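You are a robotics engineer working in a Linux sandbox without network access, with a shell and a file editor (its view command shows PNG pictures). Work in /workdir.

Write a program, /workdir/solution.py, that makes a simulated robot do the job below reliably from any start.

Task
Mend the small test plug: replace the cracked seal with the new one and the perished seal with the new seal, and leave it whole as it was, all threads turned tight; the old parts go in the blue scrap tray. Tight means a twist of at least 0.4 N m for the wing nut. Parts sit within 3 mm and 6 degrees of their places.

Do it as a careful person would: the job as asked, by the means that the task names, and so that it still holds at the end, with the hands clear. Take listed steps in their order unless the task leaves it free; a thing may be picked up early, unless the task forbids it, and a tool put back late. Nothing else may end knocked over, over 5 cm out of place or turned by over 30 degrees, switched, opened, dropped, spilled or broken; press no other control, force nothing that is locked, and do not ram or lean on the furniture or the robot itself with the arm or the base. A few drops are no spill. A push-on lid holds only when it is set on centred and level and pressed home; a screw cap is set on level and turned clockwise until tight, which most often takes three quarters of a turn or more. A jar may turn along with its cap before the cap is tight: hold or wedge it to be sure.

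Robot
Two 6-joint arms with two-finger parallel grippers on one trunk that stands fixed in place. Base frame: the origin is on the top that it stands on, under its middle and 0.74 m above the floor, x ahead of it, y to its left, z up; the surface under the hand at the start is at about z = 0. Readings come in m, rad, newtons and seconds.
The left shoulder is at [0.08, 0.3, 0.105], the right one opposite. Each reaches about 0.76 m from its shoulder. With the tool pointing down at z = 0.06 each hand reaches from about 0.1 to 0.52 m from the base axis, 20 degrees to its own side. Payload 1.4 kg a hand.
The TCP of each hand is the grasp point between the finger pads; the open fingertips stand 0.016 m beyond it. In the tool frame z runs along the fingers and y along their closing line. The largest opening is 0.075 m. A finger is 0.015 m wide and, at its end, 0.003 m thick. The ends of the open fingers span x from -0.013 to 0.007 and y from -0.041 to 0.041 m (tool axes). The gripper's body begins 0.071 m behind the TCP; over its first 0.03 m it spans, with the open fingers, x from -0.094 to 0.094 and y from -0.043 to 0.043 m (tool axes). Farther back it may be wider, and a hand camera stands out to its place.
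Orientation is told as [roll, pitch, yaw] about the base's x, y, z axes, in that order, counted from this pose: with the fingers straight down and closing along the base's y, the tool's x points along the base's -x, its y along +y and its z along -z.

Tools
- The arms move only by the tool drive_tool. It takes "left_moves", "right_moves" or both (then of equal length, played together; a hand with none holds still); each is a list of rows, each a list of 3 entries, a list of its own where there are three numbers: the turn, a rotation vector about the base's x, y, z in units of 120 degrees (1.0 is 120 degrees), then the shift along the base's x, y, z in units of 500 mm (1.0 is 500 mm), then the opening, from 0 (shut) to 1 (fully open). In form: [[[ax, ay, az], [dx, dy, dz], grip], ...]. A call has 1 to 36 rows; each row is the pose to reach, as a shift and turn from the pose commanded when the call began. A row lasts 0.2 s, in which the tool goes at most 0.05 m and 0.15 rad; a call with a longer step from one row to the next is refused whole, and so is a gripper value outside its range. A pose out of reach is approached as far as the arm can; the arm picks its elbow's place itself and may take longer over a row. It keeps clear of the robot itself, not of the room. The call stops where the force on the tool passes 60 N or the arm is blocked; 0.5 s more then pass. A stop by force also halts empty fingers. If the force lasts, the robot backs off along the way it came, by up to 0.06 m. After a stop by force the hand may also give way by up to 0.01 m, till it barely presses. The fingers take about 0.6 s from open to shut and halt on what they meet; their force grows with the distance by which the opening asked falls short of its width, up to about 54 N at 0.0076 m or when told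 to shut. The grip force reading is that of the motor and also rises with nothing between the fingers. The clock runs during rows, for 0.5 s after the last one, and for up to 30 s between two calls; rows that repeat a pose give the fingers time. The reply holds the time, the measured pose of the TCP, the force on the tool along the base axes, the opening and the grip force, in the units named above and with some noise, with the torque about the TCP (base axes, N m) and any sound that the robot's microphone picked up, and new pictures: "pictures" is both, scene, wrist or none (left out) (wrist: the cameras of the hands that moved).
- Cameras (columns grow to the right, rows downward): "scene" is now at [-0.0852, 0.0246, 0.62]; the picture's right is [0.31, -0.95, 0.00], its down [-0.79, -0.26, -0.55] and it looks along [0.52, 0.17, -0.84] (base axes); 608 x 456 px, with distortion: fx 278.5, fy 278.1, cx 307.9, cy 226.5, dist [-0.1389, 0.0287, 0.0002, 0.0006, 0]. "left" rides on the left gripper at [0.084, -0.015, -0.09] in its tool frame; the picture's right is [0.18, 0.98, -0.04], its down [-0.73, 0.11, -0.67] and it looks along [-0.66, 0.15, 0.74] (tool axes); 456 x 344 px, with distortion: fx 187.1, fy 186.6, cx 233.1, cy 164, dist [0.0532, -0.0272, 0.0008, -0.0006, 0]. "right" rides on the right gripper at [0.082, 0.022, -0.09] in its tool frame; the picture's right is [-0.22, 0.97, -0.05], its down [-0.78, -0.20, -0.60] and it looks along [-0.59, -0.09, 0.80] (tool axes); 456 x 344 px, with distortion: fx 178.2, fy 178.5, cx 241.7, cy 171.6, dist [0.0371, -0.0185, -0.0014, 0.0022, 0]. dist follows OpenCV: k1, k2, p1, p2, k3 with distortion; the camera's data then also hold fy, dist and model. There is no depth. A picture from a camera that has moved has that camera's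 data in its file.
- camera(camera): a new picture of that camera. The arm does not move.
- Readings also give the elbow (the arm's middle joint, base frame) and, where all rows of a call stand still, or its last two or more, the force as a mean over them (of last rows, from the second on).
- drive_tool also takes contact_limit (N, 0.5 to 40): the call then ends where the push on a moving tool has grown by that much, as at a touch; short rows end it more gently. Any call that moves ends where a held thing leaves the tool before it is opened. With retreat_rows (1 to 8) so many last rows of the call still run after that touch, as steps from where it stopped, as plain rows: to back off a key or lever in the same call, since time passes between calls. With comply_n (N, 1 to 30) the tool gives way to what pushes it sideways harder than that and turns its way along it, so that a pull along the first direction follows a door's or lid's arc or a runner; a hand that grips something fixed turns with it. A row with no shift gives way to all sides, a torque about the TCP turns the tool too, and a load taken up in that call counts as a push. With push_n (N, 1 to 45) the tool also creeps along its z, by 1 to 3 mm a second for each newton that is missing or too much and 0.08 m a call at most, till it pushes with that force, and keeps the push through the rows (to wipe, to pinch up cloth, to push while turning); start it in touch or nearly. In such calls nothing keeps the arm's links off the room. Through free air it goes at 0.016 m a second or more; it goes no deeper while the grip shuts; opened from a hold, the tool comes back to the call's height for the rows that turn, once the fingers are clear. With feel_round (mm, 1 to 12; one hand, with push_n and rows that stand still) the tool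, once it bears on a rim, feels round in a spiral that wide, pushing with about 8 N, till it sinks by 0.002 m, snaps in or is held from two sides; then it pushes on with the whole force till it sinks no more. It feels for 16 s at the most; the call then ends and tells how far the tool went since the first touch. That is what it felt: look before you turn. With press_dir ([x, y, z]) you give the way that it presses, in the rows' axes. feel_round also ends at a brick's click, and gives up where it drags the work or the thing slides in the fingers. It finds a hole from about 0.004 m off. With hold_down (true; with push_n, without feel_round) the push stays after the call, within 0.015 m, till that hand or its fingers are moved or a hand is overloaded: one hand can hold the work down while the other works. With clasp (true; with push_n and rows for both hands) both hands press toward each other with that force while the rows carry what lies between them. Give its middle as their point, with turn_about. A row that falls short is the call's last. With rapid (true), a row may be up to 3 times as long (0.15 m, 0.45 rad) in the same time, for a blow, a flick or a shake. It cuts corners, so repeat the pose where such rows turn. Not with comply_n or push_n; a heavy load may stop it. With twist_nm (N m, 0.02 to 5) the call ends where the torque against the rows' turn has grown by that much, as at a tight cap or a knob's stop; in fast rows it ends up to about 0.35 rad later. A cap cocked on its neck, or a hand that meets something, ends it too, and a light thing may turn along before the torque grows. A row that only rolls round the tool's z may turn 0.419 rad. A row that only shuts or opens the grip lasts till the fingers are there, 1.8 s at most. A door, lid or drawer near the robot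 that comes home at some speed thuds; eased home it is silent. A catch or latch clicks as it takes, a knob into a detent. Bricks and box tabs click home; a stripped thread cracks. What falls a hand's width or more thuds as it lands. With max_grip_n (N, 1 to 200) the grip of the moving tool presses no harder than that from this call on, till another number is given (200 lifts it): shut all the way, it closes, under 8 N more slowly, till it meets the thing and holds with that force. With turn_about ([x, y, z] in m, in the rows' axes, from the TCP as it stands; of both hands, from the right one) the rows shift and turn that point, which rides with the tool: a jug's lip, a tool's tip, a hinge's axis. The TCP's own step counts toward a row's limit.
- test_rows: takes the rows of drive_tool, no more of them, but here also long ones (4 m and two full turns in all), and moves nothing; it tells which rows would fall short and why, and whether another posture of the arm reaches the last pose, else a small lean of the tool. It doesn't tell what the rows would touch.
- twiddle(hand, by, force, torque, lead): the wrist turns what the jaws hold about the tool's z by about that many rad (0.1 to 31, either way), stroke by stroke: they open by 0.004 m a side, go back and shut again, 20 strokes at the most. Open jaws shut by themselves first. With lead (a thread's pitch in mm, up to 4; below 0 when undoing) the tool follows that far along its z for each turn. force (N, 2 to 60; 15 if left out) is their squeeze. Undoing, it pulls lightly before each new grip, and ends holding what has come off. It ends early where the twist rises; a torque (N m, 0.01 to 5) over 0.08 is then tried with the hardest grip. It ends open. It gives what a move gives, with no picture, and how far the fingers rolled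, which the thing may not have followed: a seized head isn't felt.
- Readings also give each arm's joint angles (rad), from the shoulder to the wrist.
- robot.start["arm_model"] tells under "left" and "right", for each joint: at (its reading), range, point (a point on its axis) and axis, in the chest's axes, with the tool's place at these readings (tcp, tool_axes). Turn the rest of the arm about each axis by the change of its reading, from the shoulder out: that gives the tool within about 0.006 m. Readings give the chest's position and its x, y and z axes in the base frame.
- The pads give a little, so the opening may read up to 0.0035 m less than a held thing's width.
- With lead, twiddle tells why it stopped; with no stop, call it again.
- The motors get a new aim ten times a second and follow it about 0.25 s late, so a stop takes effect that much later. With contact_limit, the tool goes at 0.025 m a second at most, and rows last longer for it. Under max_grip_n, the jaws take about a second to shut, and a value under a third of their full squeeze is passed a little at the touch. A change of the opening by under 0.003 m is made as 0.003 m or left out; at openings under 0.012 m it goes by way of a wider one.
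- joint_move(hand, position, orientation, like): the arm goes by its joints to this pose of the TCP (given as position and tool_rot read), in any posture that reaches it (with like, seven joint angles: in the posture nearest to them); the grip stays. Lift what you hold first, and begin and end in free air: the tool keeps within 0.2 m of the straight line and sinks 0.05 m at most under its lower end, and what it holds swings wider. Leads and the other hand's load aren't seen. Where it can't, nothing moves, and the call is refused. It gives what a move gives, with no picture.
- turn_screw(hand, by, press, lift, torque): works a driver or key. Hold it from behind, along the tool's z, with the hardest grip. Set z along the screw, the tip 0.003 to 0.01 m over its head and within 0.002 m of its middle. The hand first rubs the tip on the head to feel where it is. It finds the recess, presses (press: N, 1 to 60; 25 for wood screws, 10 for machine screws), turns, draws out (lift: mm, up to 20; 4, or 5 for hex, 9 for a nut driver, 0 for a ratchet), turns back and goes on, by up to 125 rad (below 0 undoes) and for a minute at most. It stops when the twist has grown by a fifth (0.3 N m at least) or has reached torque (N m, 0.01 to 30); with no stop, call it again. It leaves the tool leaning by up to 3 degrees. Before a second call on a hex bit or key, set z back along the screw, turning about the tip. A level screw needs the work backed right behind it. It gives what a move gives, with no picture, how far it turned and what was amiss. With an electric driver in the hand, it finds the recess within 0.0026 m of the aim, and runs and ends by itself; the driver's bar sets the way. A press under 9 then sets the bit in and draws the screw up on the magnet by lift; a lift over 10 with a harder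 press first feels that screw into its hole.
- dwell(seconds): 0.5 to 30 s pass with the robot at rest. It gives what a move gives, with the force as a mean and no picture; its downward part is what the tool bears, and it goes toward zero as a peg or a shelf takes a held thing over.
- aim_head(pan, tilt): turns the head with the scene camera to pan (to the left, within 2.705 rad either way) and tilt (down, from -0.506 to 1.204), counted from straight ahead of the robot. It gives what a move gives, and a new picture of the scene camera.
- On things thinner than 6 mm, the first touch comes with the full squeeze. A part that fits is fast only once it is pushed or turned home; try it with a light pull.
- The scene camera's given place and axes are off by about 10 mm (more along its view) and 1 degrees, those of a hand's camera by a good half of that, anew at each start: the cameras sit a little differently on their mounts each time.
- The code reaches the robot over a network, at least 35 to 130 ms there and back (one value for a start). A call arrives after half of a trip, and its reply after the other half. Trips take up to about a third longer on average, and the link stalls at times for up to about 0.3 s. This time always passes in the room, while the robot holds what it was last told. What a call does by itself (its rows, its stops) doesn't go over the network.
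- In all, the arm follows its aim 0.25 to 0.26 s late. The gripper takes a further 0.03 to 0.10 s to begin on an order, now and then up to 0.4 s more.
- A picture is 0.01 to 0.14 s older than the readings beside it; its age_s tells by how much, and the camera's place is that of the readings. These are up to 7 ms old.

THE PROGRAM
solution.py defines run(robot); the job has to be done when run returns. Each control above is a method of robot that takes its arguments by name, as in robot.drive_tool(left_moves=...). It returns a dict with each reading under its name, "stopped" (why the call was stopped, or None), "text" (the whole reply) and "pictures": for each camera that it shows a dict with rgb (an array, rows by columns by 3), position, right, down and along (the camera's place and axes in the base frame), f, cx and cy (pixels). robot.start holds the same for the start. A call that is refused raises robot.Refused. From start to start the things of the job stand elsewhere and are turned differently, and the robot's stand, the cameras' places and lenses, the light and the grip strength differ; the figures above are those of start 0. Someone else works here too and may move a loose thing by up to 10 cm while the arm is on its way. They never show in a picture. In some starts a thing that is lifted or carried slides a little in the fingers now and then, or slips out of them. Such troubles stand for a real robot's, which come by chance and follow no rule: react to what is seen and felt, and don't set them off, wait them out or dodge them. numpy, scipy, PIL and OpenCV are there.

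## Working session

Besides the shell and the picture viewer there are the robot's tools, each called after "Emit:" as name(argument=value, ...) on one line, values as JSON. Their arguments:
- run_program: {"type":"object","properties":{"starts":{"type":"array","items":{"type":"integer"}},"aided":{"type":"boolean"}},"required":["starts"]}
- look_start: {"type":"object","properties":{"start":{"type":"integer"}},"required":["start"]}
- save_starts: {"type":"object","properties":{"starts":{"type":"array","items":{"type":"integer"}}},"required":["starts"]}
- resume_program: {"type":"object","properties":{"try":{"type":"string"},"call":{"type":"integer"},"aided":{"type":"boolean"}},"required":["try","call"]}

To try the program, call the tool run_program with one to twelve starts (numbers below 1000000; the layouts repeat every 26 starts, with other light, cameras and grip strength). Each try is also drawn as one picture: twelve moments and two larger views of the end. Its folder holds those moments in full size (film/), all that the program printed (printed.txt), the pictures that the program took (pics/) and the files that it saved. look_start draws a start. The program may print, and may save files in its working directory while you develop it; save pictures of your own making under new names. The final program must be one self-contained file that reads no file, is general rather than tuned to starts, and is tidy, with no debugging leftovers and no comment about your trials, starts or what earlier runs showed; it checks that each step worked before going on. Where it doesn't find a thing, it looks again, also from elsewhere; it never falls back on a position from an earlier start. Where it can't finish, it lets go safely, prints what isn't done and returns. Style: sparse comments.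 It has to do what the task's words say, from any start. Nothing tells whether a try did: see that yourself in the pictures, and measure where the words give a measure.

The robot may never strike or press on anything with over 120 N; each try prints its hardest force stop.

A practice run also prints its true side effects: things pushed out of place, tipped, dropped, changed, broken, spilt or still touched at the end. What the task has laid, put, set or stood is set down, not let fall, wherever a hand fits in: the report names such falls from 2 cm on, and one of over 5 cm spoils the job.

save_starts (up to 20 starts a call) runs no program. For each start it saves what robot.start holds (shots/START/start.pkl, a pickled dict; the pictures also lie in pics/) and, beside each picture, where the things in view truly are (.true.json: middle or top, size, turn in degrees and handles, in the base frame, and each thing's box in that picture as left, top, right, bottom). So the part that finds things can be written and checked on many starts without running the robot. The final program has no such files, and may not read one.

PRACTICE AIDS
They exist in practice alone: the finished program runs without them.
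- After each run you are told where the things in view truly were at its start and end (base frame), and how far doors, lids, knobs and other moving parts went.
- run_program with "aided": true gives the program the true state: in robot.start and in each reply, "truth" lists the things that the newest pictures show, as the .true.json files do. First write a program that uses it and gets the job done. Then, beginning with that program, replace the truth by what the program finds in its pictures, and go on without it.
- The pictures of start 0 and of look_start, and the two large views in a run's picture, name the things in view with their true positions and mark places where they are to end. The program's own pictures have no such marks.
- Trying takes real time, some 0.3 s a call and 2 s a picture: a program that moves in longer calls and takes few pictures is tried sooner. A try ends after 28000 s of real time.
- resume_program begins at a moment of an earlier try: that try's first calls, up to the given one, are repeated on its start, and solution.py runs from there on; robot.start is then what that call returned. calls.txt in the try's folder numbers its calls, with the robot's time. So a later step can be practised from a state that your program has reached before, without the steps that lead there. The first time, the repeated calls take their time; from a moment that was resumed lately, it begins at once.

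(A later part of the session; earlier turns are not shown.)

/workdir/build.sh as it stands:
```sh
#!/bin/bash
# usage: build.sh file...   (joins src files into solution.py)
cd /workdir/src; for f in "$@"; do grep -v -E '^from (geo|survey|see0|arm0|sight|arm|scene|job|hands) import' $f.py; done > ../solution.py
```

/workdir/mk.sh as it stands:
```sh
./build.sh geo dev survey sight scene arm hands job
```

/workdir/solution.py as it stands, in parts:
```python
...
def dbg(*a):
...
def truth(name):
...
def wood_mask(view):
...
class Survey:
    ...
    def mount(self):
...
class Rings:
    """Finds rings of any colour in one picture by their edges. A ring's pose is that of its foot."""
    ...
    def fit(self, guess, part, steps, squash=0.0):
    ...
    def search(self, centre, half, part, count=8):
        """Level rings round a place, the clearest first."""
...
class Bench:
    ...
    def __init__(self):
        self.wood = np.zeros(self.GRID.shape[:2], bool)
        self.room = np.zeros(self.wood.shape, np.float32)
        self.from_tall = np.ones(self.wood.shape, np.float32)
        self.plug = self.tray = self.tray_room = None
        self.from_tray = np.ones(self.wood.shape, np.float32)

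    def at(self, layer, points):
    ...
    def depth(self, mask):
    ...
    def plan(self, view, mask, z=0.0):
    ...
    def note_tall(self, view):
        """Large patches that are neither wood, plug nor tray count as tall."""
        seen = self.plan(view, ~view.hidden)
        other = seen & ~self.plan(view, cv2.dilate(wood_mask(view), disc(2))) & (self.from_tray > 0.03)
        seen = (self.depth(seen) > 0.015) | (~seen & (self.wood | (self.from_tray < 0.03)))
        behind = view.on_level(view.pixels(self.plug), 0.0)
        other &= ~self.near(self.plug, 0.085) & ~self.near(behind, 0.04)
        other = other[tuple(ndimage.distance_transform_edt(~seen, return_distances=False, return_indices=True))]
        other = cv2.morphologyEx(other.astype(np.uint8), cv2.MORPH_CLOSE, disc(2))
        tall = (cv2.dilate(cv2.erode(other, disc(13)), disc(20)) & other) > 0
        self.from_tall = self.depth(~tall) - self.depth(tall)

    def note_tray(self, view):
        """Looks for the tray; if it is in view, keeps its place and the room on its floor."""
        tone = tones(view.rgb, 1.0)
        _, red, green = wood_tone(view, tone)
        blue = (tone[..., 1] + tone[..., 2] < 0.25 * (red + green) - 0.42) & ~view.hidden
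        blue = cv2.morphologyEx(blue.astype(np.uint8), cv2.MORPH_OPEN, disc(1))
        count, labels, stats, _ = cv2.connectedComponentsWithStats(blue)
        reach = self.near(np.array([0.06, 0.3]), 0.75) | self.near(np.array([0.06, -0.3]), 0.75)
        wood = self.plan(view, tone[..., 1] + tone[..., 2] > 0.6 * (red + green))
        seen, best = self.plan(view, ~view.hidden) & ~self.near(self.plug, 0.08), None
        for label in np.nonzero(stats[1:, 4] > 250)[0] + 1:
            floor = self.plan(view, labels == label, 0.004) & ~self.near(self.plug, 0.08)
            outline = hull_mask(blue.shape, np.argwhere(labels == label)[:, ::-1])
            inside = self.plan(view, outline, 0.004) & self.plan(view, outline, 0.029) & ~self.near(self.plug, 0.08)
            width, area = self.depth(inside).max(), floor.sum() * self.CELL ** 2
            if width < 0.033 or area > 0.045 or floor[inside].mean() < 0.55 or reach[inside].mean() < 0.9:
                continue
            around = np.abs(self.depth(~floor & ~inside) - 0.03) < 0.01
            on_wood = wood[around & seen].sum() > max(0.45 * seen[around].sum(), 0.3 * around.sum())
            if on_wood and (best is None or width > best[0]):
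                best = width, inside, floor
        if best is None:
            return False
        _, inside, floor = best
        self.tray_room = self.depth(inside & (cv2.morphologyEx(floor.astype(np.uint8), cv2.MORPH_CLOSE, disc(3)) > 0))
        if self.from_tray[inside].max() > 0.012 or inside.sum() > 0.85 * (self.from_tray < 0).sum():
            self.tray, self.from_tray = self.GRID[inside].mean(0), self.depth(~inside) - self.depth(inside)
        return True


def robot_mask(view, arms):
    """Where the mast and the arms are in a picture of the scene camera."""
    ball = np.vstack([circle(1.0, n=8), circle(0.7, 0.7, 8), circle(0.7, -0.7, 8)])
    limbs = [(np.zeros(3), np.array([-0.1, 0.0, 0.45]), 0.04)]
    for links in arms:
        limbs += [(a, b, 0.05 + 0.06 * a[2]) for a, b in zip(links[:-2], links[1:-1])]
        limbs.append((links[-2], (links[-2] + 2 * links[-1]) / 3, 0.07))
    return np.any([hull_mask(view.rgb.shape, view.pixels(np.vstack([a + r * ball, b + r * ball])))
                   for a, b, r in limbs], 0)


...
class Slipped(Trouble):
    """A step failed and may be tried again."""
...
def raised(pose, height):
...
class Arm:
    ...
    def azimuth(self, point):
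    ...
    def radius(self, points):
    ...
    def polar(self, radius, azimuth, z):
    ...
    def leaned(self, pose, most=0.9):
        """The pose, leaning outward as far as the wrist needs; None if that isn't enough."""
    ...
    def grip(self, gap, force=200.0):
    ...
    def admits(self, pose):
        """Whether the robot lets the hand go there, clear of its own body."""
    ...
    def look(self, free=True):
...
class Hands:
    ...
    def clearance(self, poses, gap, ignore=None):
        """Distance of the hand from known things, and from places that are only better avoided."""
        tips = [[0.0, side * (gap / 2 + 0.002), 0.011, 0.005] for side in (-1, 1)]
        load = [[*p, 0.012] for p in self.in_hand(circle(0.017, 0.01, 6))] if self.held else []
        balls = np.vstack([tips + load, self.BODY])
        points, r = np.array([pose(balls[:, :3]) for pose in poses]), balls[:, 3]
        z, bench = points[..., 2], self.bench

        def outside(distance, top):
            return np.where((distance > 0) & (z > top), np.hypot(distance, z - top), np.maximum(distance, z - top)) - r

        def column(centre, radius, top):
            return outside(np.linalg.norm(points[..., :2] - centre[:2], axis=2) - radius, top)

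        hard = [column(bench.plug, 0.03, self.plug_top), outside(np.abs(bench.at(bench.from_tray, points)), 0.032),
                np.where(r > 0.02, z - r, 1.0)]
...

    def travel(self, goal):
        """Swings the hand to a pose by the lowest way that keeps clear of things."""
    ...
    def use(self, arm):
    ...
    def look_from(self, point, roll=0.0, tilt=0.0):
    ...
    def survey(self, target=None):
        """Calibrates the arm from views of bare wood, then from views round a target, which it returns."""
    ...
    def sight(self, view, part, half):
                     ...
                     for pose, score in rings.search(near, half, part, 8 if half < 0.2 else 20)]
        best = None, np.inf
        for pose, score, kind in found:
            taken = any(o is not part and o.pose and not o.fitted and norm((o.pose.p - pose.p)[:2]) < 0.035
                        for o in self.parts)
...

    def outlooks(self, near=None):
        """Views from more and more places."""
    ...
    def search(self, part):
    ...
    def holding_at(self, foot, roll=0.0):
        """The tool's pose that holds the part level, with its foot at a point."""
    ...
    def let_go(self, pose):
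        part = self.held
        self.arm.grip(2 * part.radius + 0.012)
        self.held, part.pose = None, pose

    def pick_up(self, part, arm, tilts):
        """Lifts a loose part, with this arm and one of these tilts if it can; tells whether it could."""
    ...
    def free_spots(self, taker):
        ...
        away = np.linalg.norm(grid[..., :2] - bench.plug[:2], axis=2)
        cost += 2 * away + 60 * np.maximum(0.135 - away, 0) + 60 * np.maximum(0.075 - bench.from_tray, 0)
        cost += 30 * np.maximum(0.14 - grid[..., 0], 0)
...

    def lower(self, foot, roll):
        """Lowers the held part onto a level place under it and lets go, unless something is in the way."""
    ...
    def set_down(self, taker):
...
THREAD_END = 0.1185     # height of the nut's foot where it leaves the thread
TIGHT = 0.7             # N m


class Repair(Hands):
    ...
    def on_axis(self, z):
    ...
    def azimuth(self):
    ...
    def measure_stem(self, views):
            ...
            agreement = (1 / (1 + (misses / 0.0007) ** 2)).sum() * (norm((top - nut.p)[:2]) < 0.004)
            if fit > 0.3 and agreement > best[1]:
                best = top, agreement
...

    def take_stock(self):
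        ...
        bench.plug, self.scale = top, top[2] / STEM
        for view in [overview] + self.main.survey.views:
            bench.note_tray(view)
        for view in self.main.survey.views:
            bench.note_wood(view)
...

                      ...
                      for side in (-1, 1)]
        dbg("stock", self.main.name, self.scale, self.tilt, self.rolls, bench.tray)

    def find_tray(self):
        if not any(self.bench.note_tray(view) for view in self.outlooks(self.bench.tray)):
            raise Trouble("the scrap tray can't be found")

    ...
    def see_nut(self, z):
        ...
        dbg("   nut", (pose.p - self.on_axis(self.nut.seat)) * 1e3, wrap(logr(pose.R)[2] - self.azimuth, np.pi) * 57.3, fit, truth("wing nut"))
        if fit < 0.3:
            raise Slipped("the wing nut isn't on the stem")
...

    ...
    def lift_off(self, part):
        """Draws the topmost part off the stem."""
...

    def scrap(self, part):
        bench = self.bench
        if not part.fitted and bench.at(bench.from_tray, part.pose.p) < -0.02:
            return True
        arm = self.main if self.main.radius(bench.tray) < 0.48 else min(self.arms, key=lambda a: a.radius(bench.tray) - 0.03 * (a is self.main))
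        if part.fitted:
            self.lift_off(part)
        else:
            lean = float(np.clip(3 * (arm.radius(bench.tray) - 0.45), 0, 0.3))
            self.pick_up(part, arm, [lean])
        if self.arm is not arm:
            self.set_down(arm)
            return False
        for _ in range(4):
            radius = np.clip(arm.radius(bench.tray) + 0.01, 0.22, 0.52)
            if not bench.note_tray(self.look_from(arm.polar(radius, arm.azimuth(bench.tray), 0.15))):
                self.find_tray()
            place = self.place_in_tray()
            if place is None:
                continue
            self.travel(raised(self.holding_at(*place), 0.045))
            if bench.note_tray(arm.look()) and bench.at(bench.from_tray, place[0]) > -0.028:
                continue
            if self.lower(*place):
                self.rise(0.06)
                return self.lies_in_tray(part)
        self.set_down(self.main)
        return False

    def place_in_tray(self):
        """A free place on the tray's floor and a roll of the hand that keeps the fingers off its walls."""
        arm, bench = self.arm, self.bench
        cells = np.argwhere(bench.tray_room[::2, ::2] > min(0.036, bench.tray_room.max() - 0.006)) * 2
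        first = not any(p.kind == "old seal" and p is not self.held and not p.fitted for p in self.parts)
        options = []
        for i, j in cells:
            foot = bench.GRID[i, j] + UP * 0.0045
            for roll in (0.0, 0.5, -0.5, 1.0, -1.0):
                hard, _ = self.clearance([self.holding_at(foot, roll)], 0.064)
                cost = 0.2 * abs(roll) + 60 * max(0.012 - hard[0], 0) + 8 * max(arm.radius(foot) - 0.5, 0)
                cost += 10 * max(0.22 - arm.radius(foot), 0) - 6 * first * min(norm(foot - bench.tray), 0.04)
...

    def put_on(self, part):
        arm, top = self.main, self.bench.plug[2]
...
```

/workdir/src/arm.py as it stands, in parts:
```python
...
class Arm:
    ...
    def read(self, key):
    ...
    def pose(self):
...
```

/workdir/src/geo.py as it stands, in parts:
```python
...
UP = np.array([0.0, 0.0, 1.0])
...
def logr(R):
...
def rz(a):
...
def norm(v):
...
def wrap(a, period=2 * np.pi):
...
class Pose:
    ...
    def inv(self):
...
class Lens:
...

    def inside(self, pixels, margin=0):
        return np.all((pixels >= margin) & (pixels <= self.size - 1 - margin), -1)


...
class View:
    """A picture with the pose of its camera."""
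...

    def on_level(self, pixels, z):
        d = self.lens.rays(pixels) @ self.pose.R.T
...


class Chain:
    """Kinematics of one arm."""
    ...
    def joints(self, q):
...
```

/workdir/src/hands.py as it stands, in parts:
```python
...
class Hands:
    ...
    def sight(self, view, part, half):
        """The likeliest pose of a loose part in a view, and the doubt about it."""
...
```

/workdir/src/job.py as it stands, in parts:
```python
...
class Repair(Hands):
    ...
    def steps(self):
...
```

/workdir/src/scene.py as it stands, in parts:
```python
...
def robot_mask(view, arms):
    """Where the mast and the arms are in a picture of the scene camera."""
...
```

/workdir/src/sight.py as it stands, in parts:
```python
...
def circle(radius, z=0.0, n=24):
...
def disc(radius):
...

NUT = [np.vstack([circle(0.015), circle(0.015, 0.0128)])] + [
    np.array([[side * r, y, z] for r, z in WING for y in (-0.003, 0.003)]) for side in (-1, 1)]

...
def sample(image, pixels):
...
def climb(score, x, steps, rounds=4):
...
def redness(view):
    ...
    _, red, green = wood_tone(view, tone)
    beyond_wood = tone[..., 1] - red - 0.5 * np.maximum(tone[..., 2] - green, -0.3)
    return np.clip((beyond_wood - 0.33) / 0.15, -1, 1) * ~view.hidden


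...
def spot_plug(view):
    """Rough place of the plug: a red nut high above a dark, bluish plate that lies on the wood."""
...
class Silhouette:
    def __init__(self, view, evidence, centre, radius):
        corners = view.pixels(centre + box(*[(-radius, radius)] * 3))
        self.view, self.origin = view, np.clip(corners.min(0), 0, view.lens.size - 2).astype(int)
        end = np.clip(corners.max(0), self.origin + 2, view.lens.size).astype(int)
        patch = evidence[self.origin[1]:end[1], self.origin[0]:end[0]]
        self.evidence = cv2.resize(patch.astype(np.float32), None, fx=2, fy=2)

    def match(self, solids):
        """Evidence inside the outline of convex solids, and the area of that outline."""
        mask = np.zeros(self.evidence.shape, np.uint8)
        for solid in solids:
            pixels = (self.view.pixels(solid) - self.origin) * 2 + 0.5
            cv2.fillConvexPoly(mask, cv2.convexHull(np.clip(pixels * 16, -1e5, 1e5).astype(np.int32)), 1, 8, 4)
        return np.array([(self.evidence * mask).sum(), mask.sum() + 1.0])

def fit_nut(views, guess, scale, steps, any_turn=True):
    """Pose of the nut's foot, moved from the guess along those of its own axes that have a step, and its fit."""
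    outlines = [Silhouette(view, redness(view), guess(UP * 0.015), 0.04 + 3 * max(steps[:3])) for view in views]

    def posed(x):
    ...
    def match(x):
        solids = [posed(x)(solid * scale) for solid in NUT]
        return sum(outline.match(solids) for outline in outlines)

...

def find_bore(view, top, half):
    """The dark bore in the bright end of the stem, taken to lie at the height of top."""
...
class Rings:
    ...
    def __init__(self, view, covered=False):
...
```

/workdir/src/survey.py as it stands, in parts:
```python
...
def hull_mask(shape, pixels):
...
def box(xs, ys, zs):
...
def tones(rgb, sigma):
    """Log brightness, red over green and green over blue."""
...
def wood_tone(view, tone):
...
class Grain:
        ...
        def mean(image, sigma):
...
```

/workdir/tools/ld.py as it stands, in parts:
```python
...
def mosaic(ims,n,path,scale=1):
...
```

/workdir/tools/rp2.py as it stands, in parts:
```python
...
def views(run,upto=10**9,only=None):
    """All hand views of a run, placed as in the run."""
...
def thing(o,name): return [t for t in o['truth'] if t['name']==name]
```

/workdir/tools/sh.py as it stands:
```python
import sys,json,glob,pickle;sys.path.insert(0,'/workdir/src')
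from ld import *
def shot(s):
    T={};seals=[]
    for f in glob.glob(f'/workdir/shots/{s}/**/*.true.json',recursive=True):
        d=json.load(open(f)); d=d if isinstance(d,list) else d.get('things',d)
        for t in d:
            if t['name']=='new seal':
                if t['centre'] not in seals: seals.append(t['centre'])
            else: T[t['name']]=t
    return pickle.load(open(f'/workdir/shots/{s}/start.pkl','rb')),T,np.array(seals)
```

View /workdir/view/a.png

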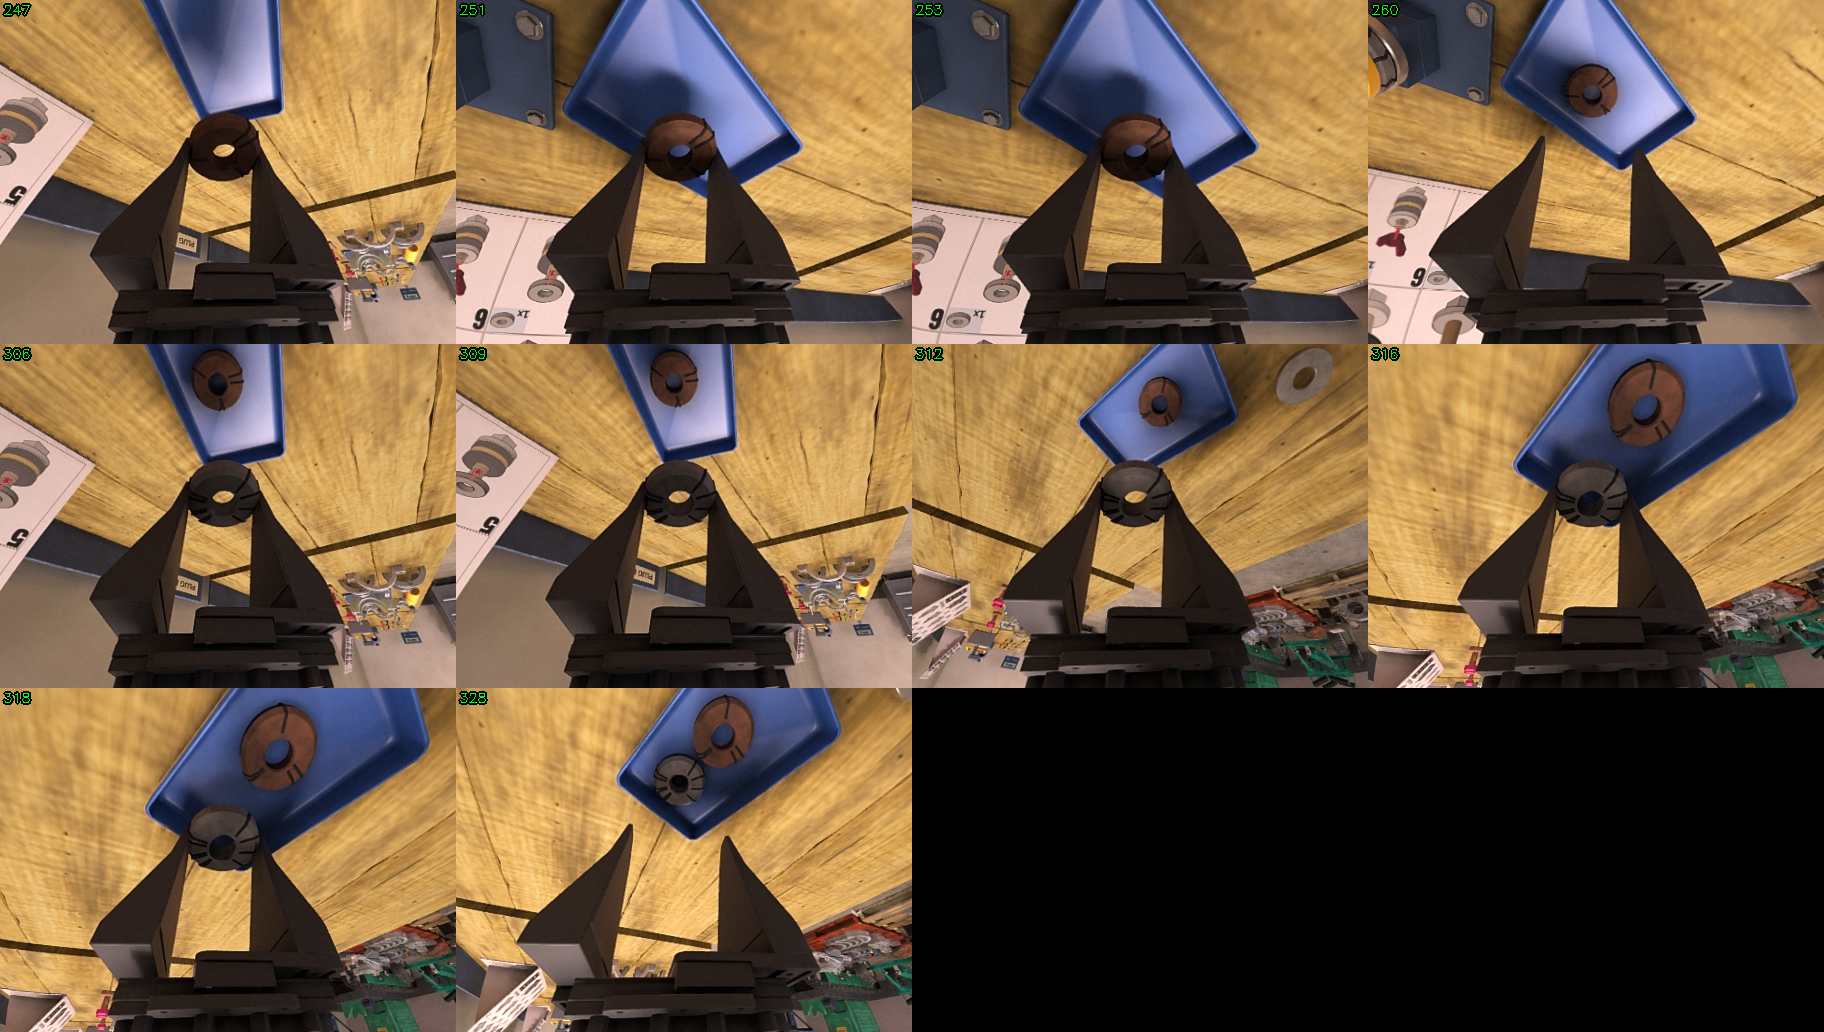

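```bash
cd /workdir && python - <<'EOF'
s=open('src/sight.py').read()
s=s.replace('''    beyond_wood = tone[..., 1] - red - 0.5 * np.maximum(tone[..., 2] - green, -0.3)
    return np.clip((beyond_wood - 0.33) / 0.15, -1, 1) * ~view.hidden
''','''    least = np.clip(red - 0.5 * green + 0.33, 0.22, 0.55)
    return np.clip((tone[..., 1] - 0.5 * np.maximum(tone[..., 2], 0) - least) / 0.15, -1, 1) * ~view.hidden
''')
s=s.replace('''    def __init__(self, view, evidence, centre, radius):
        corners = view.pixels(centre + box(*[(-radius, radius)] * 3))
        self.view, self.origin = view, np.clip(corners.min(0), 0, view.lens.size - 2).astype(int)
''','''    def __init__(self, view, evidence, bounds, zoom=2):
        corners = view.pixels(bounds)
        self.view, self.zoom, self.origin = view, zoom, np.clip(corners.min(0), 0, view.lens.size - 2).astype(int)
''')
s=s.replace("None, fx=2, fy=2)","None, fx=zoom, fy=zoom)")
s=s.replace('''    def match(self, solids):
        """Evidence inside the outline of convex solids, and the area of that outline."""
        mask = np.zeros(self.evidence.shape, np.uint8)
        for solid in solids:
            pixels = (self.view.pixels(solid) - self.origin) * 2 + 0.5
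            cv2.fillConvexPoly(mask, cv2.convexHull(np.clip(pixels * 16, -1e5, 1e5).astype(np.int32)), 1, 8, 4)
''','''    def match(self, solids, fills=(1,)):
        """Evidence inside the outline of convex solids, and the area of that outline."""
        mask = np.zeros(self.evidence.shape, np.uint8)
        for solid, fill in zip(solids, fills):
            pixels = (self.view.pixels(solid) - self.origin + 0.5) * self.zoom - 0.5
            cv2.fillConvexPoly(mask, cv2.convexHull(np.clip(pixels * 16, -1e5, 1e5).astype(np.int32)), fill, 8, 4)
''')
s=s.replace('''NUT = [np.vstack([circle(0.015), circle(0.015, 0.0128)])] + [
''','''NUT = [np.vstack([circle(0.015), circle(0.015, 0.0128)]), circle(0.008, 0.0128)] + [
''')
s=s.replace('''    outlines = [Silhouette(view, redness(view), guess(UP * 0.015), 0.04 + 3 * max(steps[:3])) for view in views]
''','''    bounds = guess(UP * 0.015) + box(*[(-1, 1)] * 3) * (0.04 + 3 * max(steps[:3]))
    outlines = [Silhouette(view, redness(view), bounds) for view in views]
''')
s=s.replace("outline.match(solids) for","outline.match(solids, fills=(1, 0, 1, 1)) for")
s=s.replace('''def find_bore(view, top, half):''','''def fit_tray(view, plug, size):
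    """Pose and size of the blue tray, and how much of it is in view; None if it isn't there."""
    tone = tones(view.rgb, 0.8)
    warmth, wood = tone[..., 1] + tone[..., 2], wood_tone(view, tone)[1:].sum()
    stand = plug * [1, 1, 0] + np.vstack([circle(0.08), circle(0.03, plug[2])])
    seen = ~view.hidden & ~(hull_mask(view.rgb.shape, view.pixels(stand)) & (view.pose.inv()(stand)[:, 2] > 0).all())
    blue, bare = seen & (warmth < 0.3 * wood - 0.38), seen & (warmth > 0.6 * wood)
    count, labels = cv2.connectedComponents(cv2.morphologyEx(blue.astype(np.uint8), cv2.MORPH_OPEN, disc(1)))

    def solid(x, grown=0.0):
        return Pose(rz(x[2]), [*x[:2], 0.0])(box((-0.5, 0.5), (-0.5, 0.5), (0, 1)) * [*x[3:] + grown, 0.03])

    best, found = 0.0, None
    for patch in (labels == label for label in range(1, count)):
        floor = view.on_level(np.argwhere(patch)[::5, ::-1], 0.01)
        if len(floor) < 50:
            continue
        middle, extent, _ = cv2.minAreaRect(floor[:, :2].astype(np.float32))
        if min(extent) < 0.06 or max(extent) > 0.35 or norm(np.abs(middle) - [0.06, 0.3]) > 0.7:
            continue
        outline = Silhouette(view, 1.0 * patch - bare - 0.1 * seen,
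                             np.r_[middle, 0.0] + box((-0.2, 0.2), (-0.2, 0.2), (0, 0.03)), 1)

        def score(x):
            return outline.match([solid(x)])[0] / patch.sum() - 20 * norm(x[3:] - size) ** 2

        starts = [climb(score, np.r_[middle, turn, size], [0.015, 0.015, 0.2, 0, 0], 1) for turn in np.arange(0, 3, 0.52)]
        x, _ = climb(score, max(starts, key=lambda start: start[1])[0], [0.006, 0.006, 0.06, 0.006, 0.006])
        inside, around = (hull_mask(view.rgb.shape, view.pixels(solid(x, grown))) for grown in (0.0, 0.06))
        marks = Pose(rz(x[2]), [*x[:2], 0.0])(box(*[np.linspace(-0.5, 0.5, 9)] * 2, (1,)) * [*x[3:], 0.015])
        share = sample(seen, view.pixels(marks)).mean()
        quality = inside[patch].mean() * patch[inside & seen].mean() * share
        if (quality > max(best, 0.3) and inside[patch].mean() > 0.8 and norm(x[3:] - size) < 0.03
                and bare[around & ~inside].sum() > 0.45 * seen[around & ~inside].sum()):
            best, found = quality, (Pose(rz(x[2]), [*x[:2], 0.0]), x[3:], share)
    return found


def find_bore(view, top, half):''')
open('src/sight.py','w').write(s)
EOF
cat > /tmp/a.py <<'EOF'
import sys;sys.path.insert(0,'/workdir/tools')
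from rp2 import *
from sh import shot
def show(tag,v,plug,t):
    t0=time.time();r=fit_tray(v,plug,np.array([.168,.121]))
    if r is None: print(tag,None,end=' | ');return
    p,size,share=r
    print(tag,((p.p-t['centre'])[:2]*1e3).round(),round(wrap(logr(p.R)[2]-np.radians(t['yaw']),np.pi)*57.3),((size-t['size'][:2])*1e3).round(),round(float(share),2),round(time.time()-t0,1),end=' | ')
for run,upto in (('010_start0',330),('010_start1',34)):
    L,S,V=views(run,upto,only=range(200,330));o=L[0][2];t=thing(o,'blue scrap tray')[0];plug=np.array(thing(o,'wing nut')[0]['centre'])
    for n,v in V.items(): show(n,v,plug,t)
    print('\n')
for s in range(40):
    st,T,_=shot(s);v=View(st['pictures']['scene']);p=spot_plug(v)
    v.pose.p+=np.r_[(T['wing nut']['centre']-p)[:2],0]
    arms=[]
    for h in ('left','right'):
        c=Chain(st['arm_model'][h],[0,0,.105]);arms.append(np.vstack([np.r_[c.foot,0],c.joints(np.array(st[h+'_joint angles'])[c.use]),st[h+'_position']]))
    v.hidden=robot_mask(v,arms)
    show(s,v,np.array(T['wing nut']['centre']),T['blue scrap tray'])
EOF
python /tmp/a.py
```

```text
7 [16.  7.] 0 [-11.   1.] 0.96 0.1 | 10 None | 13 None | 16 None | 19 [2. 3.] 0 [-10.  -3.] 0.89 0.1 | 22 [4. 5.] 1 [-7. -3.] 0.62 0.0 | 25 [3. 5.] -1 [-9. -6.] 0.78 0.1 | 28 [1. 3.] 1 [-11.  -2.] 1.0 0.1 | 31 [-4.  7.] 1 [-16.   9.] 0.49 0.1 | 34 None | 200 [1. 3.] 1 [-11.  -2.] 1.0 0.1 | 204 None | 209 None | 213 [1. 4.] 1 [-12.  -2.] 1.0 0.1 | 217 [1. 3.] 1 [-10.  -1.] 0.99 0.1 | 222 [2. 3.] 1 [-8. -1.] 1.0 0.1 | 226 [3. 3.] 3 [-7. -3.] 0.78 0.1 | 232 [4. 1.] 0 [-4. -6.] 0.92 0.1 | 236 [3. 3.] 0 [-8. -1.] 1.0 0.1 | 240 [2. 4.] 0 [-10.  -3.] 0.99 0.1 | 244 [2. 3.] 0 [-7. -3.] 1.0 0.1 | 247 [-12.  -1.] 0 [-2. -0.] 0.68 0.1 | 251 [0. 3.] 0 [ 0. -1.] 0.83 0.1 | 253 [ 4. -1.]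 0 [4. 8.] 0.81 0.1 | 260 [-0.  3.] 0 [-1. -2.] 0.91 0.1 | 264 [1. 3.] 0 [-10.  -2.] 1.0 0.1 | 272 [2. 4.] 1 [-10.  -2.] 0.99 0.1 | 277 [2. 3.] 0 [-7. -1.] 1.0 0.1 | 281 None | 287 None | 291 [1. 3.] 0 [-9. -3.] 1.0 0.1 | 299 [2. 3.] 1 [-10.  -0.] 0.99 0.1 | 303 [1. 4.] 0 [-10.  -3.] 1.0 0.1 | 306 [-2.  2.] -1 [-2. -1.] 0.72 0.1 | 309 [-2.  2.] 0 [-2. -2.] 0.73 0.1 | 312 [-1.  3.] 1 [-3. -3.] 0.93 0.1 | 316 [-0.  5.] 0 [-9. -5.] 0.81 0.1 | 318 [-1.  5.] 1 [-10.  -3.] 0.83 0.1 | 328 [5. 1.] -1 [-3. -1.] 0.83 0.1 | 

7 [21. 20.] -1 [-3. -6.] 1.0 0.1 | 10 [-3. 11.] -4 [ -1. -15.] 0.73 0.0 | 13 [ 1. 13.] -3 [-4. -6.] 0.48 0.1 | 16 None | 19 [1. 8.] 1 [-13.  -2.] 0.99 0.0 | 22 None | 25 [-2.  8.] 0 [-23.  -8.] 0.96 0.0 | 28 [-2.  3.] -1 [-10.  -9.] 1.0 0.0 | 31 None | 34 None | 

0 [3. 2.] 2 [-9. -3.] 0.83 0.2 | 1 [ 4. 16.] -1 [-1. -7.] 0.94 0.1 | 2 None | 3 [ 5. 11.] 0 [ 6. -7.] 0.71 0.1 | 4 [16. -8.] 0 [ -9. -13.] 0.95 0.1 | 5 None | 6 None | 7 [23. -5.] 0 [ -9. -13.] 1.0 0.1 | 8 [22. -4.] -1 [-11.  -8.] 1.0 0.1 | 9 None | 10 [-7.  0.] 3 [  4. -11.] 0.7 0.1 | 11 [ -56. -738.] -10 [-1. -6.] 0.73 0.2 | 12 [21. -3.] -1 [ -9. -14.] 1.0 0.1 | 13 [ 8. 13.] 3 [-2. -3.] 0.54 0.1 | 14 None | 15 [13.  2.] -2 [ -7. -11.] 0.48 0.1 | 16 [13. -6.] 0 [ -7. -14.] 1.0 0.1 | 17 None | 18 None | 19 [-196. -787.] -6 [ 13. -10.] 0.48 0.1 | 20 [ 5. -8.] 1 [-16. -13.] 1.0 0.1 | 21 None | 22 [18. -1.] -1 [-5. -8.] 1.0 0.1 | 23 [2. 4.] 0 [ -6. -13.] 1.0 0.1 | 24 None | 25 None | 26 [2. 0.] 1 [-3. -1.] 0.83 0.1 | 27 [-2.  5.] 1 [-4. -5.] 0.98 0.1 | 28 None | 29 [ 7. 11.] 1 [  9. -11.] 0.72 0.1 | 30 [24.  8.] -4 [  8. -12.] 0.85 0.1 | 31 None | 32 None | 33 [20. -4.] 0 [ -7. -11.] 1.0 0.1 | 34 [31. -2.] 0 [-8. -3.] 1.0 0.1 | 35 None | 36 [ 4. 10.] 1 [  4. -10.] 0.63 0.1 | 37 [ -43. -737.] -7 [ 1. -6.]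 0.65 0.2 | 38 [2. 3.] 2 [-3. -5.] 1.0 0.1 | 39 [13.  1.] 0 [ -7. -14.] 0.49 0.1 | 
```

```bash
cd /workdir && cat > /tmp/b.py <<'EOF'
import sys;sys.path.insert(0,'/workdir/tools')
from rp2 import *
from sh import shot
def ov(v,plug,t):
    im=v.rgb.copy();r=fit_tray(v,plug,np.array([.168,.121]))
    tone = tones(v.rgb, 0.8);warmth, wood = tone[..., 1] + tone[..., 2], wood_tone(v, tone)[1:].sum()
    m=im.copy();m[warmth<.3*wood-.38]=(0,0,255);m[warmth>.6*wood]=(255,200,0)
    for I in (im,m):
        if r: cv2.polylines(I,[cv2.convexHull(v.pixels(r[0](box((-.5,.5),(-.5,.5),(0,1))*[*r[1],.03])).round().astype(np.int32))],True,(0,255,0))
        cv2.polylines(I,[cv2.convexHull(v.pixels(Pose(rz(np.radians(t['yaw'])),[*t['centre'][:2],0])(box((-.5,.5),(-.5,.5),(0,1))*t['size'])).round().astype(np.int32))],True,(255,0,0))
    return [cv2.resize(I,(456,344)) for I in (im,m)]
ims=[]
for run,upto,ns in (('010_start0',330,(28,316)),('010_start1',34,(25,28))):
    L,S,V=views(run,upto,only=ns);o=L[0][2];t=thing(o,'blue scrap tray')[0];plug=np.array(thing(o,'wing nut')[0]['centre'])
    for n in ns: ims+=ov(V[n],plug,t)
for s in (11,19):
    st,T,_=shot(s);v=View(st['pictures']['scene']);ims+=ov(v,np.array(T['wing nut']['centre']),T['blue scrap tray'])
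mosaic(ims,4,'/workdir/view/a.png')
EOF
python /tmp/b.py
```

```text
(no output)
```

View /workdir/view/a.png

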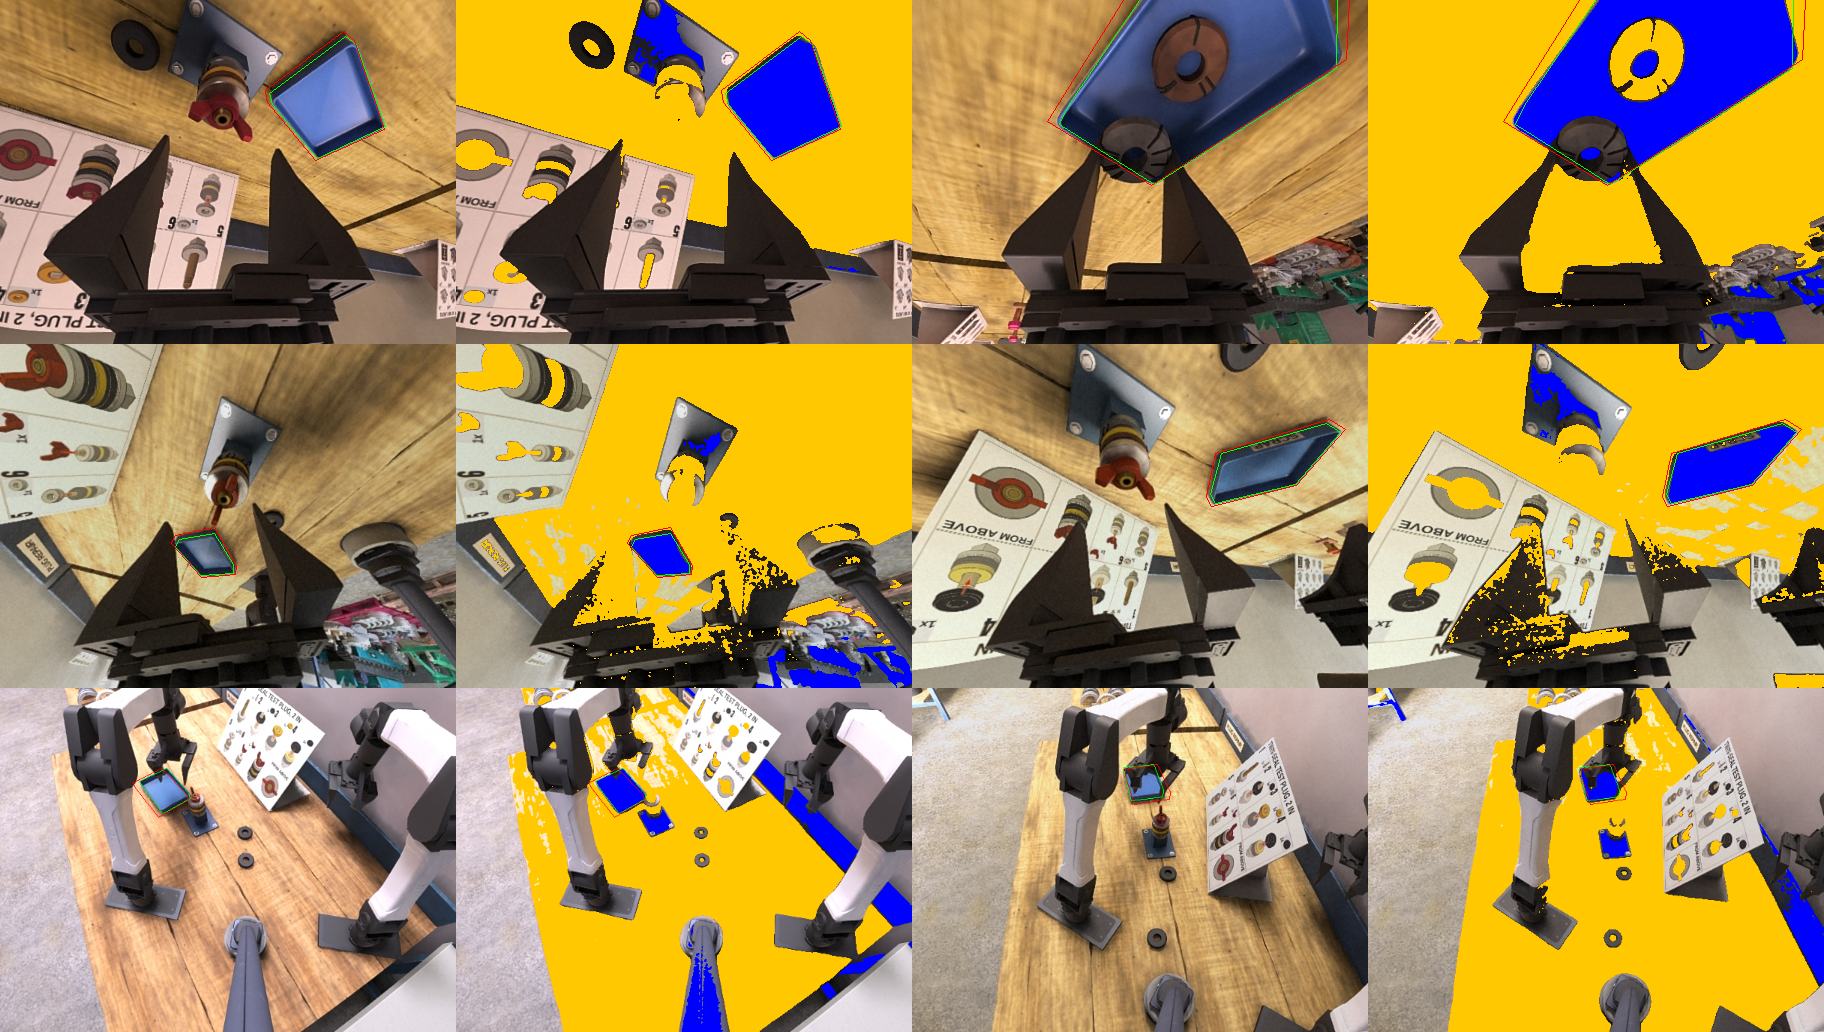

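```bash
cd /workdir && python - <<'EOF'
s=open('src/sight.py').read()
s=s.replace('''    seen = ~view.hidden & ~(hull_mask(view.rgb.shape, view.pixels(stand)) & (view.pose.inv()(stand)[:, 2] > 0).all())
    blue, bare = seen & (warmth < 0.3 * wood - 0.38), seen & (warmth > 0.6 * wood)
''','''    beside = ~view.outline(stand)
    blue = beside & (warmth < 0.3 * wood - 0.38)
    seen = blue | (beside & ~view.hidden)
    bare = seen & (warmth > 0.6 * wood)
''')
s=s.replace("> 0.45 * seen[around & ~inside].sum()):","> 0.62 * seen[around & ~inside].sum()):")
s=s.replace("hull_mask(view.rgb.shape, view.pixels(solid(x, grown)))","view.outline(solid(x, grown))")
open('src/sight.py','w').write(s)
g=open('src/geo.py').read()
g=g.replace('''    def inside(self, pixels, margin=0):
        return np.all((pixels >= margin) & (pixels <= self.size - 1 - margin), -1)
''','''    def outline(self, points):
        """The pixels that a convex solid covers."""
        mask, ahead = np.zeros(self.size[::-1], np.uint8), points[points[:, 2] > 0.005]
        if len(ahead) > 2:
            cv2.fillConvexPoly(mask, cv2.convexHull(np.clip(self.pixels(ahead), -3e3, 3e3).round().astype(np.int32)), 1)
        return mask > 0
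''')
g=g.replace('''    def on_level(self, pixels, z):''','''    def outline(self, points):
        return self.lens.outline(self.pose.inv()(points))

    def on_level(self, pixels, z):''')
open('src/geo.py','w').write(g)
EOF
grep -n "hull_mask\|\.inside(" src/{survey,sight,scene,arm,hands,job}.py; sed -i 's/\.168,\.121/.163,.118/' /tmp/a.py; python /tmp/a.py | tail -3
```

```text
src/survey.py:12:def hull_mask(shape, pixels):
src/survey.py:29:    return np.any([hull_mask(view.rgb.shape, view.lens.pixels(mount.inv()(s))) for s in solids], 0)
src/scene.py:59:            outline = hull_mask(blue.shape, np.argwhere(labels == label)[:, ::-1])
src/scene.py:84:    return np.any([hull_mask(view.rgb.shape, view.pixels(np.vstack([a + r * ball, b + r * ball])))
src/hands.py:146:            on_plug = hull_mask(view.rgb.shape, view.pixels(self.bench.plug * [1, 1, 0] + np.vstack(
src/job.py:118:        rings = Rings(view, hull_mask(view.rgb.shape, view.pixels(self.on_axis(0.0) + shaft)))
7 [21. 19.] 0 [-3. -5.] 1.0 0.1 | 10 [-2. 10.] -1 [-8. -9.] 0.73 0.0 | 13 [2. 9.] -1 [-11.  -9.] 0.49 0.0 | 16 None | 19 [-0.  6.] 0 [-11.  -8.] 1.0 0.0 | 22 None | 25 [-5. 11.] 1 [-14.  -8.] 1.0 0.0 | 28 [-0.  6.] 1 [-11.  -3.] 1.0 0.0 | 31 [  3. -27.] 85 [-18.  -6.] 0.35 0.1 | 34 None | 

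0 [4. 3.] 3 [-8. -1.] 0.92 0.2 | 1 [ 4. 15.] 1 [-1. -8.] 0.98 0.1 | 2 [21. 22.] 2 [-2.  4.] 0.44 0.1 | 3 [4. 7.] -1 [ 1. -9.] 0.93 0.1 | 4 [17. -8.] -1 [-10. -16.] 0.98 0.1 | 5 [14.  3.] 0 [-7. -9.] 0.78 0.1 | 6 [18.  9.] 0 [5. 3.] 0.85 0.2 | 7 [23. -4.] 0 [-10. -11.] 1.0 0.1 | 8 [22. -2.] 0 [-9. -6.] 1.0 0.1 | 9 [18.  3.] -2 [-3. -8.] 0.83 0.1 | 10 [-8. -5.] 4 [ -4. -11.] 0.84 0.1 | 11 [19.  3.] 0 [-7. -9.] 0.92 0.2 | 12 [21. -3.] -1 [ -8. -16.] 1.0 0.1 | 13 [15. 13.] -1 [ 6. -1.] 0.88 0.1 | 14 [ 6. -4.] -2 [-16. -13.] 0.67 0.1 | 15 [ 9. -2.] 0 [-10. -16.] 0.89 0.1 | 16 [13. -6.] -1 [-10. -14.] 1.0 0.1 | 17 [21.  7.] -1 [-9.  1.] 0.66 0.1 | 18 [ 4. -1.] 1 [  4. -11.] 0.7 0.1 | 19 [14.  8.] 8 [ 1. -4.] 0.57 0.1 | 20 [ 5. -8.] 0 [-14. -13.] 1.0 0.1 | 21 None | 22 [19. -1.] -1 [-4. -9.] 1.0 0.1 | 23 [2. 4.] 0 [ -5. -13.] 1.0 0.1 | 24 [14. -5.] 0 [-13.  -9.] 0.76 0.1 | 25 [ 9. -4.] -8 [-13. -20.] 0.58 0.1 | 26 [ 2. -2.] -1 [-4. -2.] 0.94 0.1 | 27 [-2.  5.] 0 [-5. -5.] 1.0 0.1 | 28 [17. 19.] 2 [-2.  4.] 0.44 0.1 | 29 [8. 7.] -1 [ -0. -12.] 0.91 0.1 | 30 [21.  1.] -2 [ -4. -14.] 0.99 0.1 | 31 [10.  0.] 0 [-6. -6.] 0.82 0.1 | 32 [28.  5.] -2 [8. 3.] 0.74 0.1 | 33 [20. -4.] 0 [ -6. -12.] 1.0 0.1 | 34 [28. -2.] 0 [-9. -3.] 1.0 0.1 | 35 [ 9. -4.] -1 [-10. -13.] 0.86 0.1 | 36 [5. 2.] -2 [ -5. -11.] 0.9 0.1 | 37 [7. 3.] 0 [-11.  -7.] 0.94 0.2 | 38 [2. 3.] 2 [-3. -5.] 1.0 0.1 | 39 [17. -0.] -3 [ -6. -11.] 0.83 0.1 | 
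```

```bash
cd /workdir && python - <<'EOF'
def sub(path,*pairs):
    s=open(path).read()
    for a,b in pairs:
        assert s.count(a)==1,(path,a,s.count(a))
        s=s.replace(a,b)
    open(path,'w').write(s)
open('tools/ed.py','w').write('''def sub(path,*pairs):
    path='/workdir/src/'+path+'.py';s=open(path).read()
    for a,b in pairs:
        assert s.count(a)==1,(path,a,s.count(a))
        s=s.replace(a,b)
    open(path,'w').write(s)
def between(path,start,end,new):
    path='/workdir/src/'+path+'.py';s=open(path).read()
    assert s.count(start)==1,(path,start,s.count(start))
    i=s.index(start);j=s.index(end,i+1) if end else len(s)
    open(path,'w').write(s[:i]+new+s[j:])
''')
import sys;sys.path.insert(0,'tools')
from ed import *
between('survey','def hull_mask','def box','')
sub('survey',("hull_mask(view.rgb.shape, view.lens.pixels(mount.inv()(s)))","view.lens.outline(mount.inv()(s))"))
sub('sight',("if (quality > max(best, 0.3) and inside","if (quality > max(best, 0.35) and inside"))
between('scene','    def note_tray','def robot_mask','''    def note_tray(self, *views):
        """Keeps the tray's place from the view that shows most of it; tells whether any does."""
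        fits = [fit for fit in (fit_tray(view, self.plug, self.tray_size) for view in views) if fit]
        if fits:
            self.tray, size, share = max(fits, key=lambda fit: fit[2])
            if share > 0.85:
                self.tray_size = (self.tray_size + size) / 2
        return bool(fits)

    def from_tray(self, points):
        """Distance from the tray's wall, below zero inside it."""
        if self.tray is None:
            return np.ones(points.shape[:-1])
        beyond = np.abs(self.tray.inv()(points)[..., :2]) - self.tray_size / 2
        return np.linalg.norm(np.maximum(beyond, 0), axis=-1) + np.minimum(beyond.max(-1), 0)


''')
sub('scene',('''        self.plug = self.tray = self.tray_room = None
        self.from_tray = np.ones(self.wood.shape, np.float32)
''','''        self.plug = self.tray = None
        self.tray_size = np.array([0.163, 0.118])
'''),
('''        seen = self.plan(view, ~view.hidden)
        other = seen & ~self.plan(view, cv2.dilate(wood_mask(view), disc(2))) & (self.from_tray > 0.03)
        seen = (self.depth(seen) > 0.015) | (~seen & (self.wood | (self.from_tray < 0.03)))
''','''        seen, tray = self.plan(view, ~view.hidden), self.from_tray(self.GRID) < 0.03
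        other = seen & ~self.plan(view, cv2.dilate(wood_mask(view), disc(2))) & ~tray
        seen = (self.depth(seen) > 0.015) | (~seen & (self.wood | tray))
'''),
('''    return np.any([hull_mask(view.rgb.shape, view.pixels(np.vstack([a + r * ball, b + r * ball])))
                   for a, b, r in limbs], 0)''','''    return np.any([view.outline(np.vstack([a + r * ball, b + r * ball])) for a, b, r in limbs], 0)'''))
sub('hands',("np.abs(bench.at(bench.from_tray, points))","np.abs(bench.from_tray(points))"),
('''            on_plug = hull_mask(view.rgb.shape, view.pixels(self.bench.plug * [1, 1, 0] + np.vstack(
                [circle(0.02, 0.02), circle(0.02, 0.105 * self.scale)])))
''',''),
('''        best = None, np.inf
        for pose, score, kind in found:
''','''        on_plug = view.outline(self.bench.plug * [1, 1, 0] + np.vstack([circle(0.02, 0.02), circle(0.02, 0.105 * self.scale)]))
        best = None, np.inf
        for pose, score, kind in found:
'''),
("0.075 - bench.from_tray, 0)","0.075 - bench.from_tray(grid), 0)"),
('''        self.arm.grip(2 * part.radius + 0.012)''','''        self.arm.grip(2 * part.radius + 0.01)'''))
sub('job',("hull_mask(view.rgb.shape, view.pixels(self.on_axis(0.0) + shaft))","view.outline(self.on_axis(0.0) + shaft)"),
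("if fit > 0.3 and agreement","if fit > 0.1 and agreement"),("if fit < 0.3:","if fit < 0.1:"),
('''        for view in [overview] + self.main.survey.views:
            bench.note_tray(view)
''','''        bench.note_tray(*self.main.survey.views[::-1], overview)
'''),
("self.rolls, bench.tray)","self.rolls, bench.tray.p * 1e3)"),
("self.outlooks(self.bench.tray)","self.outlooks(self.bench.tray and self.bench.tray.p)"))
between('job','    def scrap(self, part):','    def put_on','''    def scrap(self, part):
        bench = self.bench
        if not part.fitted and bench.from_tray(part.pose.p) < -0.015:
            return True
        arm = min(self.arms, key=lambda arm: max(arm.radius(bench.tray.p), 0.45) - 0.03 * (arm is self.main))
        if part.fitted:
            self.lift_off(part)
        else:
            self.pick_up(part, arm, [float(np.clip(3 * (arm.radius(bench.tray.p) - 0.45), 0, 0.3))])
        if self.arm is not arm:
            self.set_down(arm)
            return False
        for _ in range(4):
            self.look_into_tray()
            place = self.place_in_tray()
            if place is None:
                continue
            before = bench.tray.p
            self.travel(raised(self.holding_at(*place), 0.045))
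            if bench.note_tray(arm.look()) and norm(bench.tray.p - before) < 0.015 and self.lower(*place):
                if part not in self.look_into_tray():
                    raise Slipped(f"the {part.name} isn't seen in the tray")
                return True
        self.set_down(self.main)
        return False

    def look_into_tray(self):
        """Sights the tray afresh; returns the old seals that are seen in it."""
        arm, bench = self.arm, self.bench
        scrapped = [part for part in self.parts if part.kind == "old seal" and not part.fitted
                    and part is not self.held and bench.from_tray(part.pose.p) < 0]
        for _ in range(3):
            before = bench.tray.p
            view = self.look_from(arm.polar(np.clip(arm.radius(before) - 0.04, 0.2, 0.5), arm.azimuth(before), 0.15))
            if not bench.note_tray(view):
                self.find_tray()
                self.use(arm)
            if norm(bench.tray.p - before) < 0.03:
                break
            for part in scrapped:
                part.pose = Pose(p=part.pose.p + bench.tray.p - before)
        rings = [pose for pose, score in Rings(view).search(bench.tray.p + UP * TRAY_FLOOR, 0.07, self.parts[0])
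                 if score > 0.42 and bench.from_tray(pose.p) < -0.015]
        dbg("   in tray", bench.tray.p * 1e3, bench.tray_size * 1e3, [p.p * 1e3 for p in rings], truth("blue scrap tray"))
        seen = []
        while rings and len(seen) < len(scrapped):
            part, pose = min(((part, pose) for part in scrapped if part not in seen for pose in rings),
                             key=lambda pair: norm(pair[0].pose.p - pair[1].p))
            part.pose = pose
            rings.remove(pose)
            seen.append(part)
        return seen

    def place_in_tray(self):
        """A free place on the tray's floor and a roll of the hand that keeps the fingers off its walls."""
        arm, bench = self.arm, self.bench
        options = []
        for spot in box(np.arange(-0.048, 0.05, 0.008), np.arange(-0.024, 0.025, 0.008), (TRAY_FLOOR,)):
            foot = bench.tray(spot)
            for roll in (0.0, 0.5, -0.5, 1.0, -1.0, 1.5, -1.5):
                hard, _ = self.clearance([self.holding_at(foot, roll)], 2 * self.held.radius + 0.01)
                cost = 0.1 * abs(roll) + 100 * max(0.012 - hard[0], 0) + 8 * max(arm.radius(foot) - 0.52, 0)
                cost += 10 * max(0.2 - arm.radius(foot), 0) + 30 * max(0.032 - abs(spot[0]), 0)
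                options.append((cost, foot, roll))
        for cost, foot, roll in sorted(options, key=lambda option: option[0])[:240:2]:
            pose = arm.leaned(self.holding_at(foot, roll), 0.35)
            if pose and arm.leaned(raised(pose, 0.045)) and arm.admits(pose):
                dbg("   tray", bench.tray.inv()(foot) * 1e3, roll, cost)
                return foot, roll
        return None

''')
sub('job',("TIGHT = 0.7             # N m\n","TIGHT = 0.7             # N m\nTRAY_FLOOR = 0.0045\n"))
EOF
bash mk.sh && python -c "import ast;ast.parse(open('solution.py').read())"
```

```text
(no output)
```

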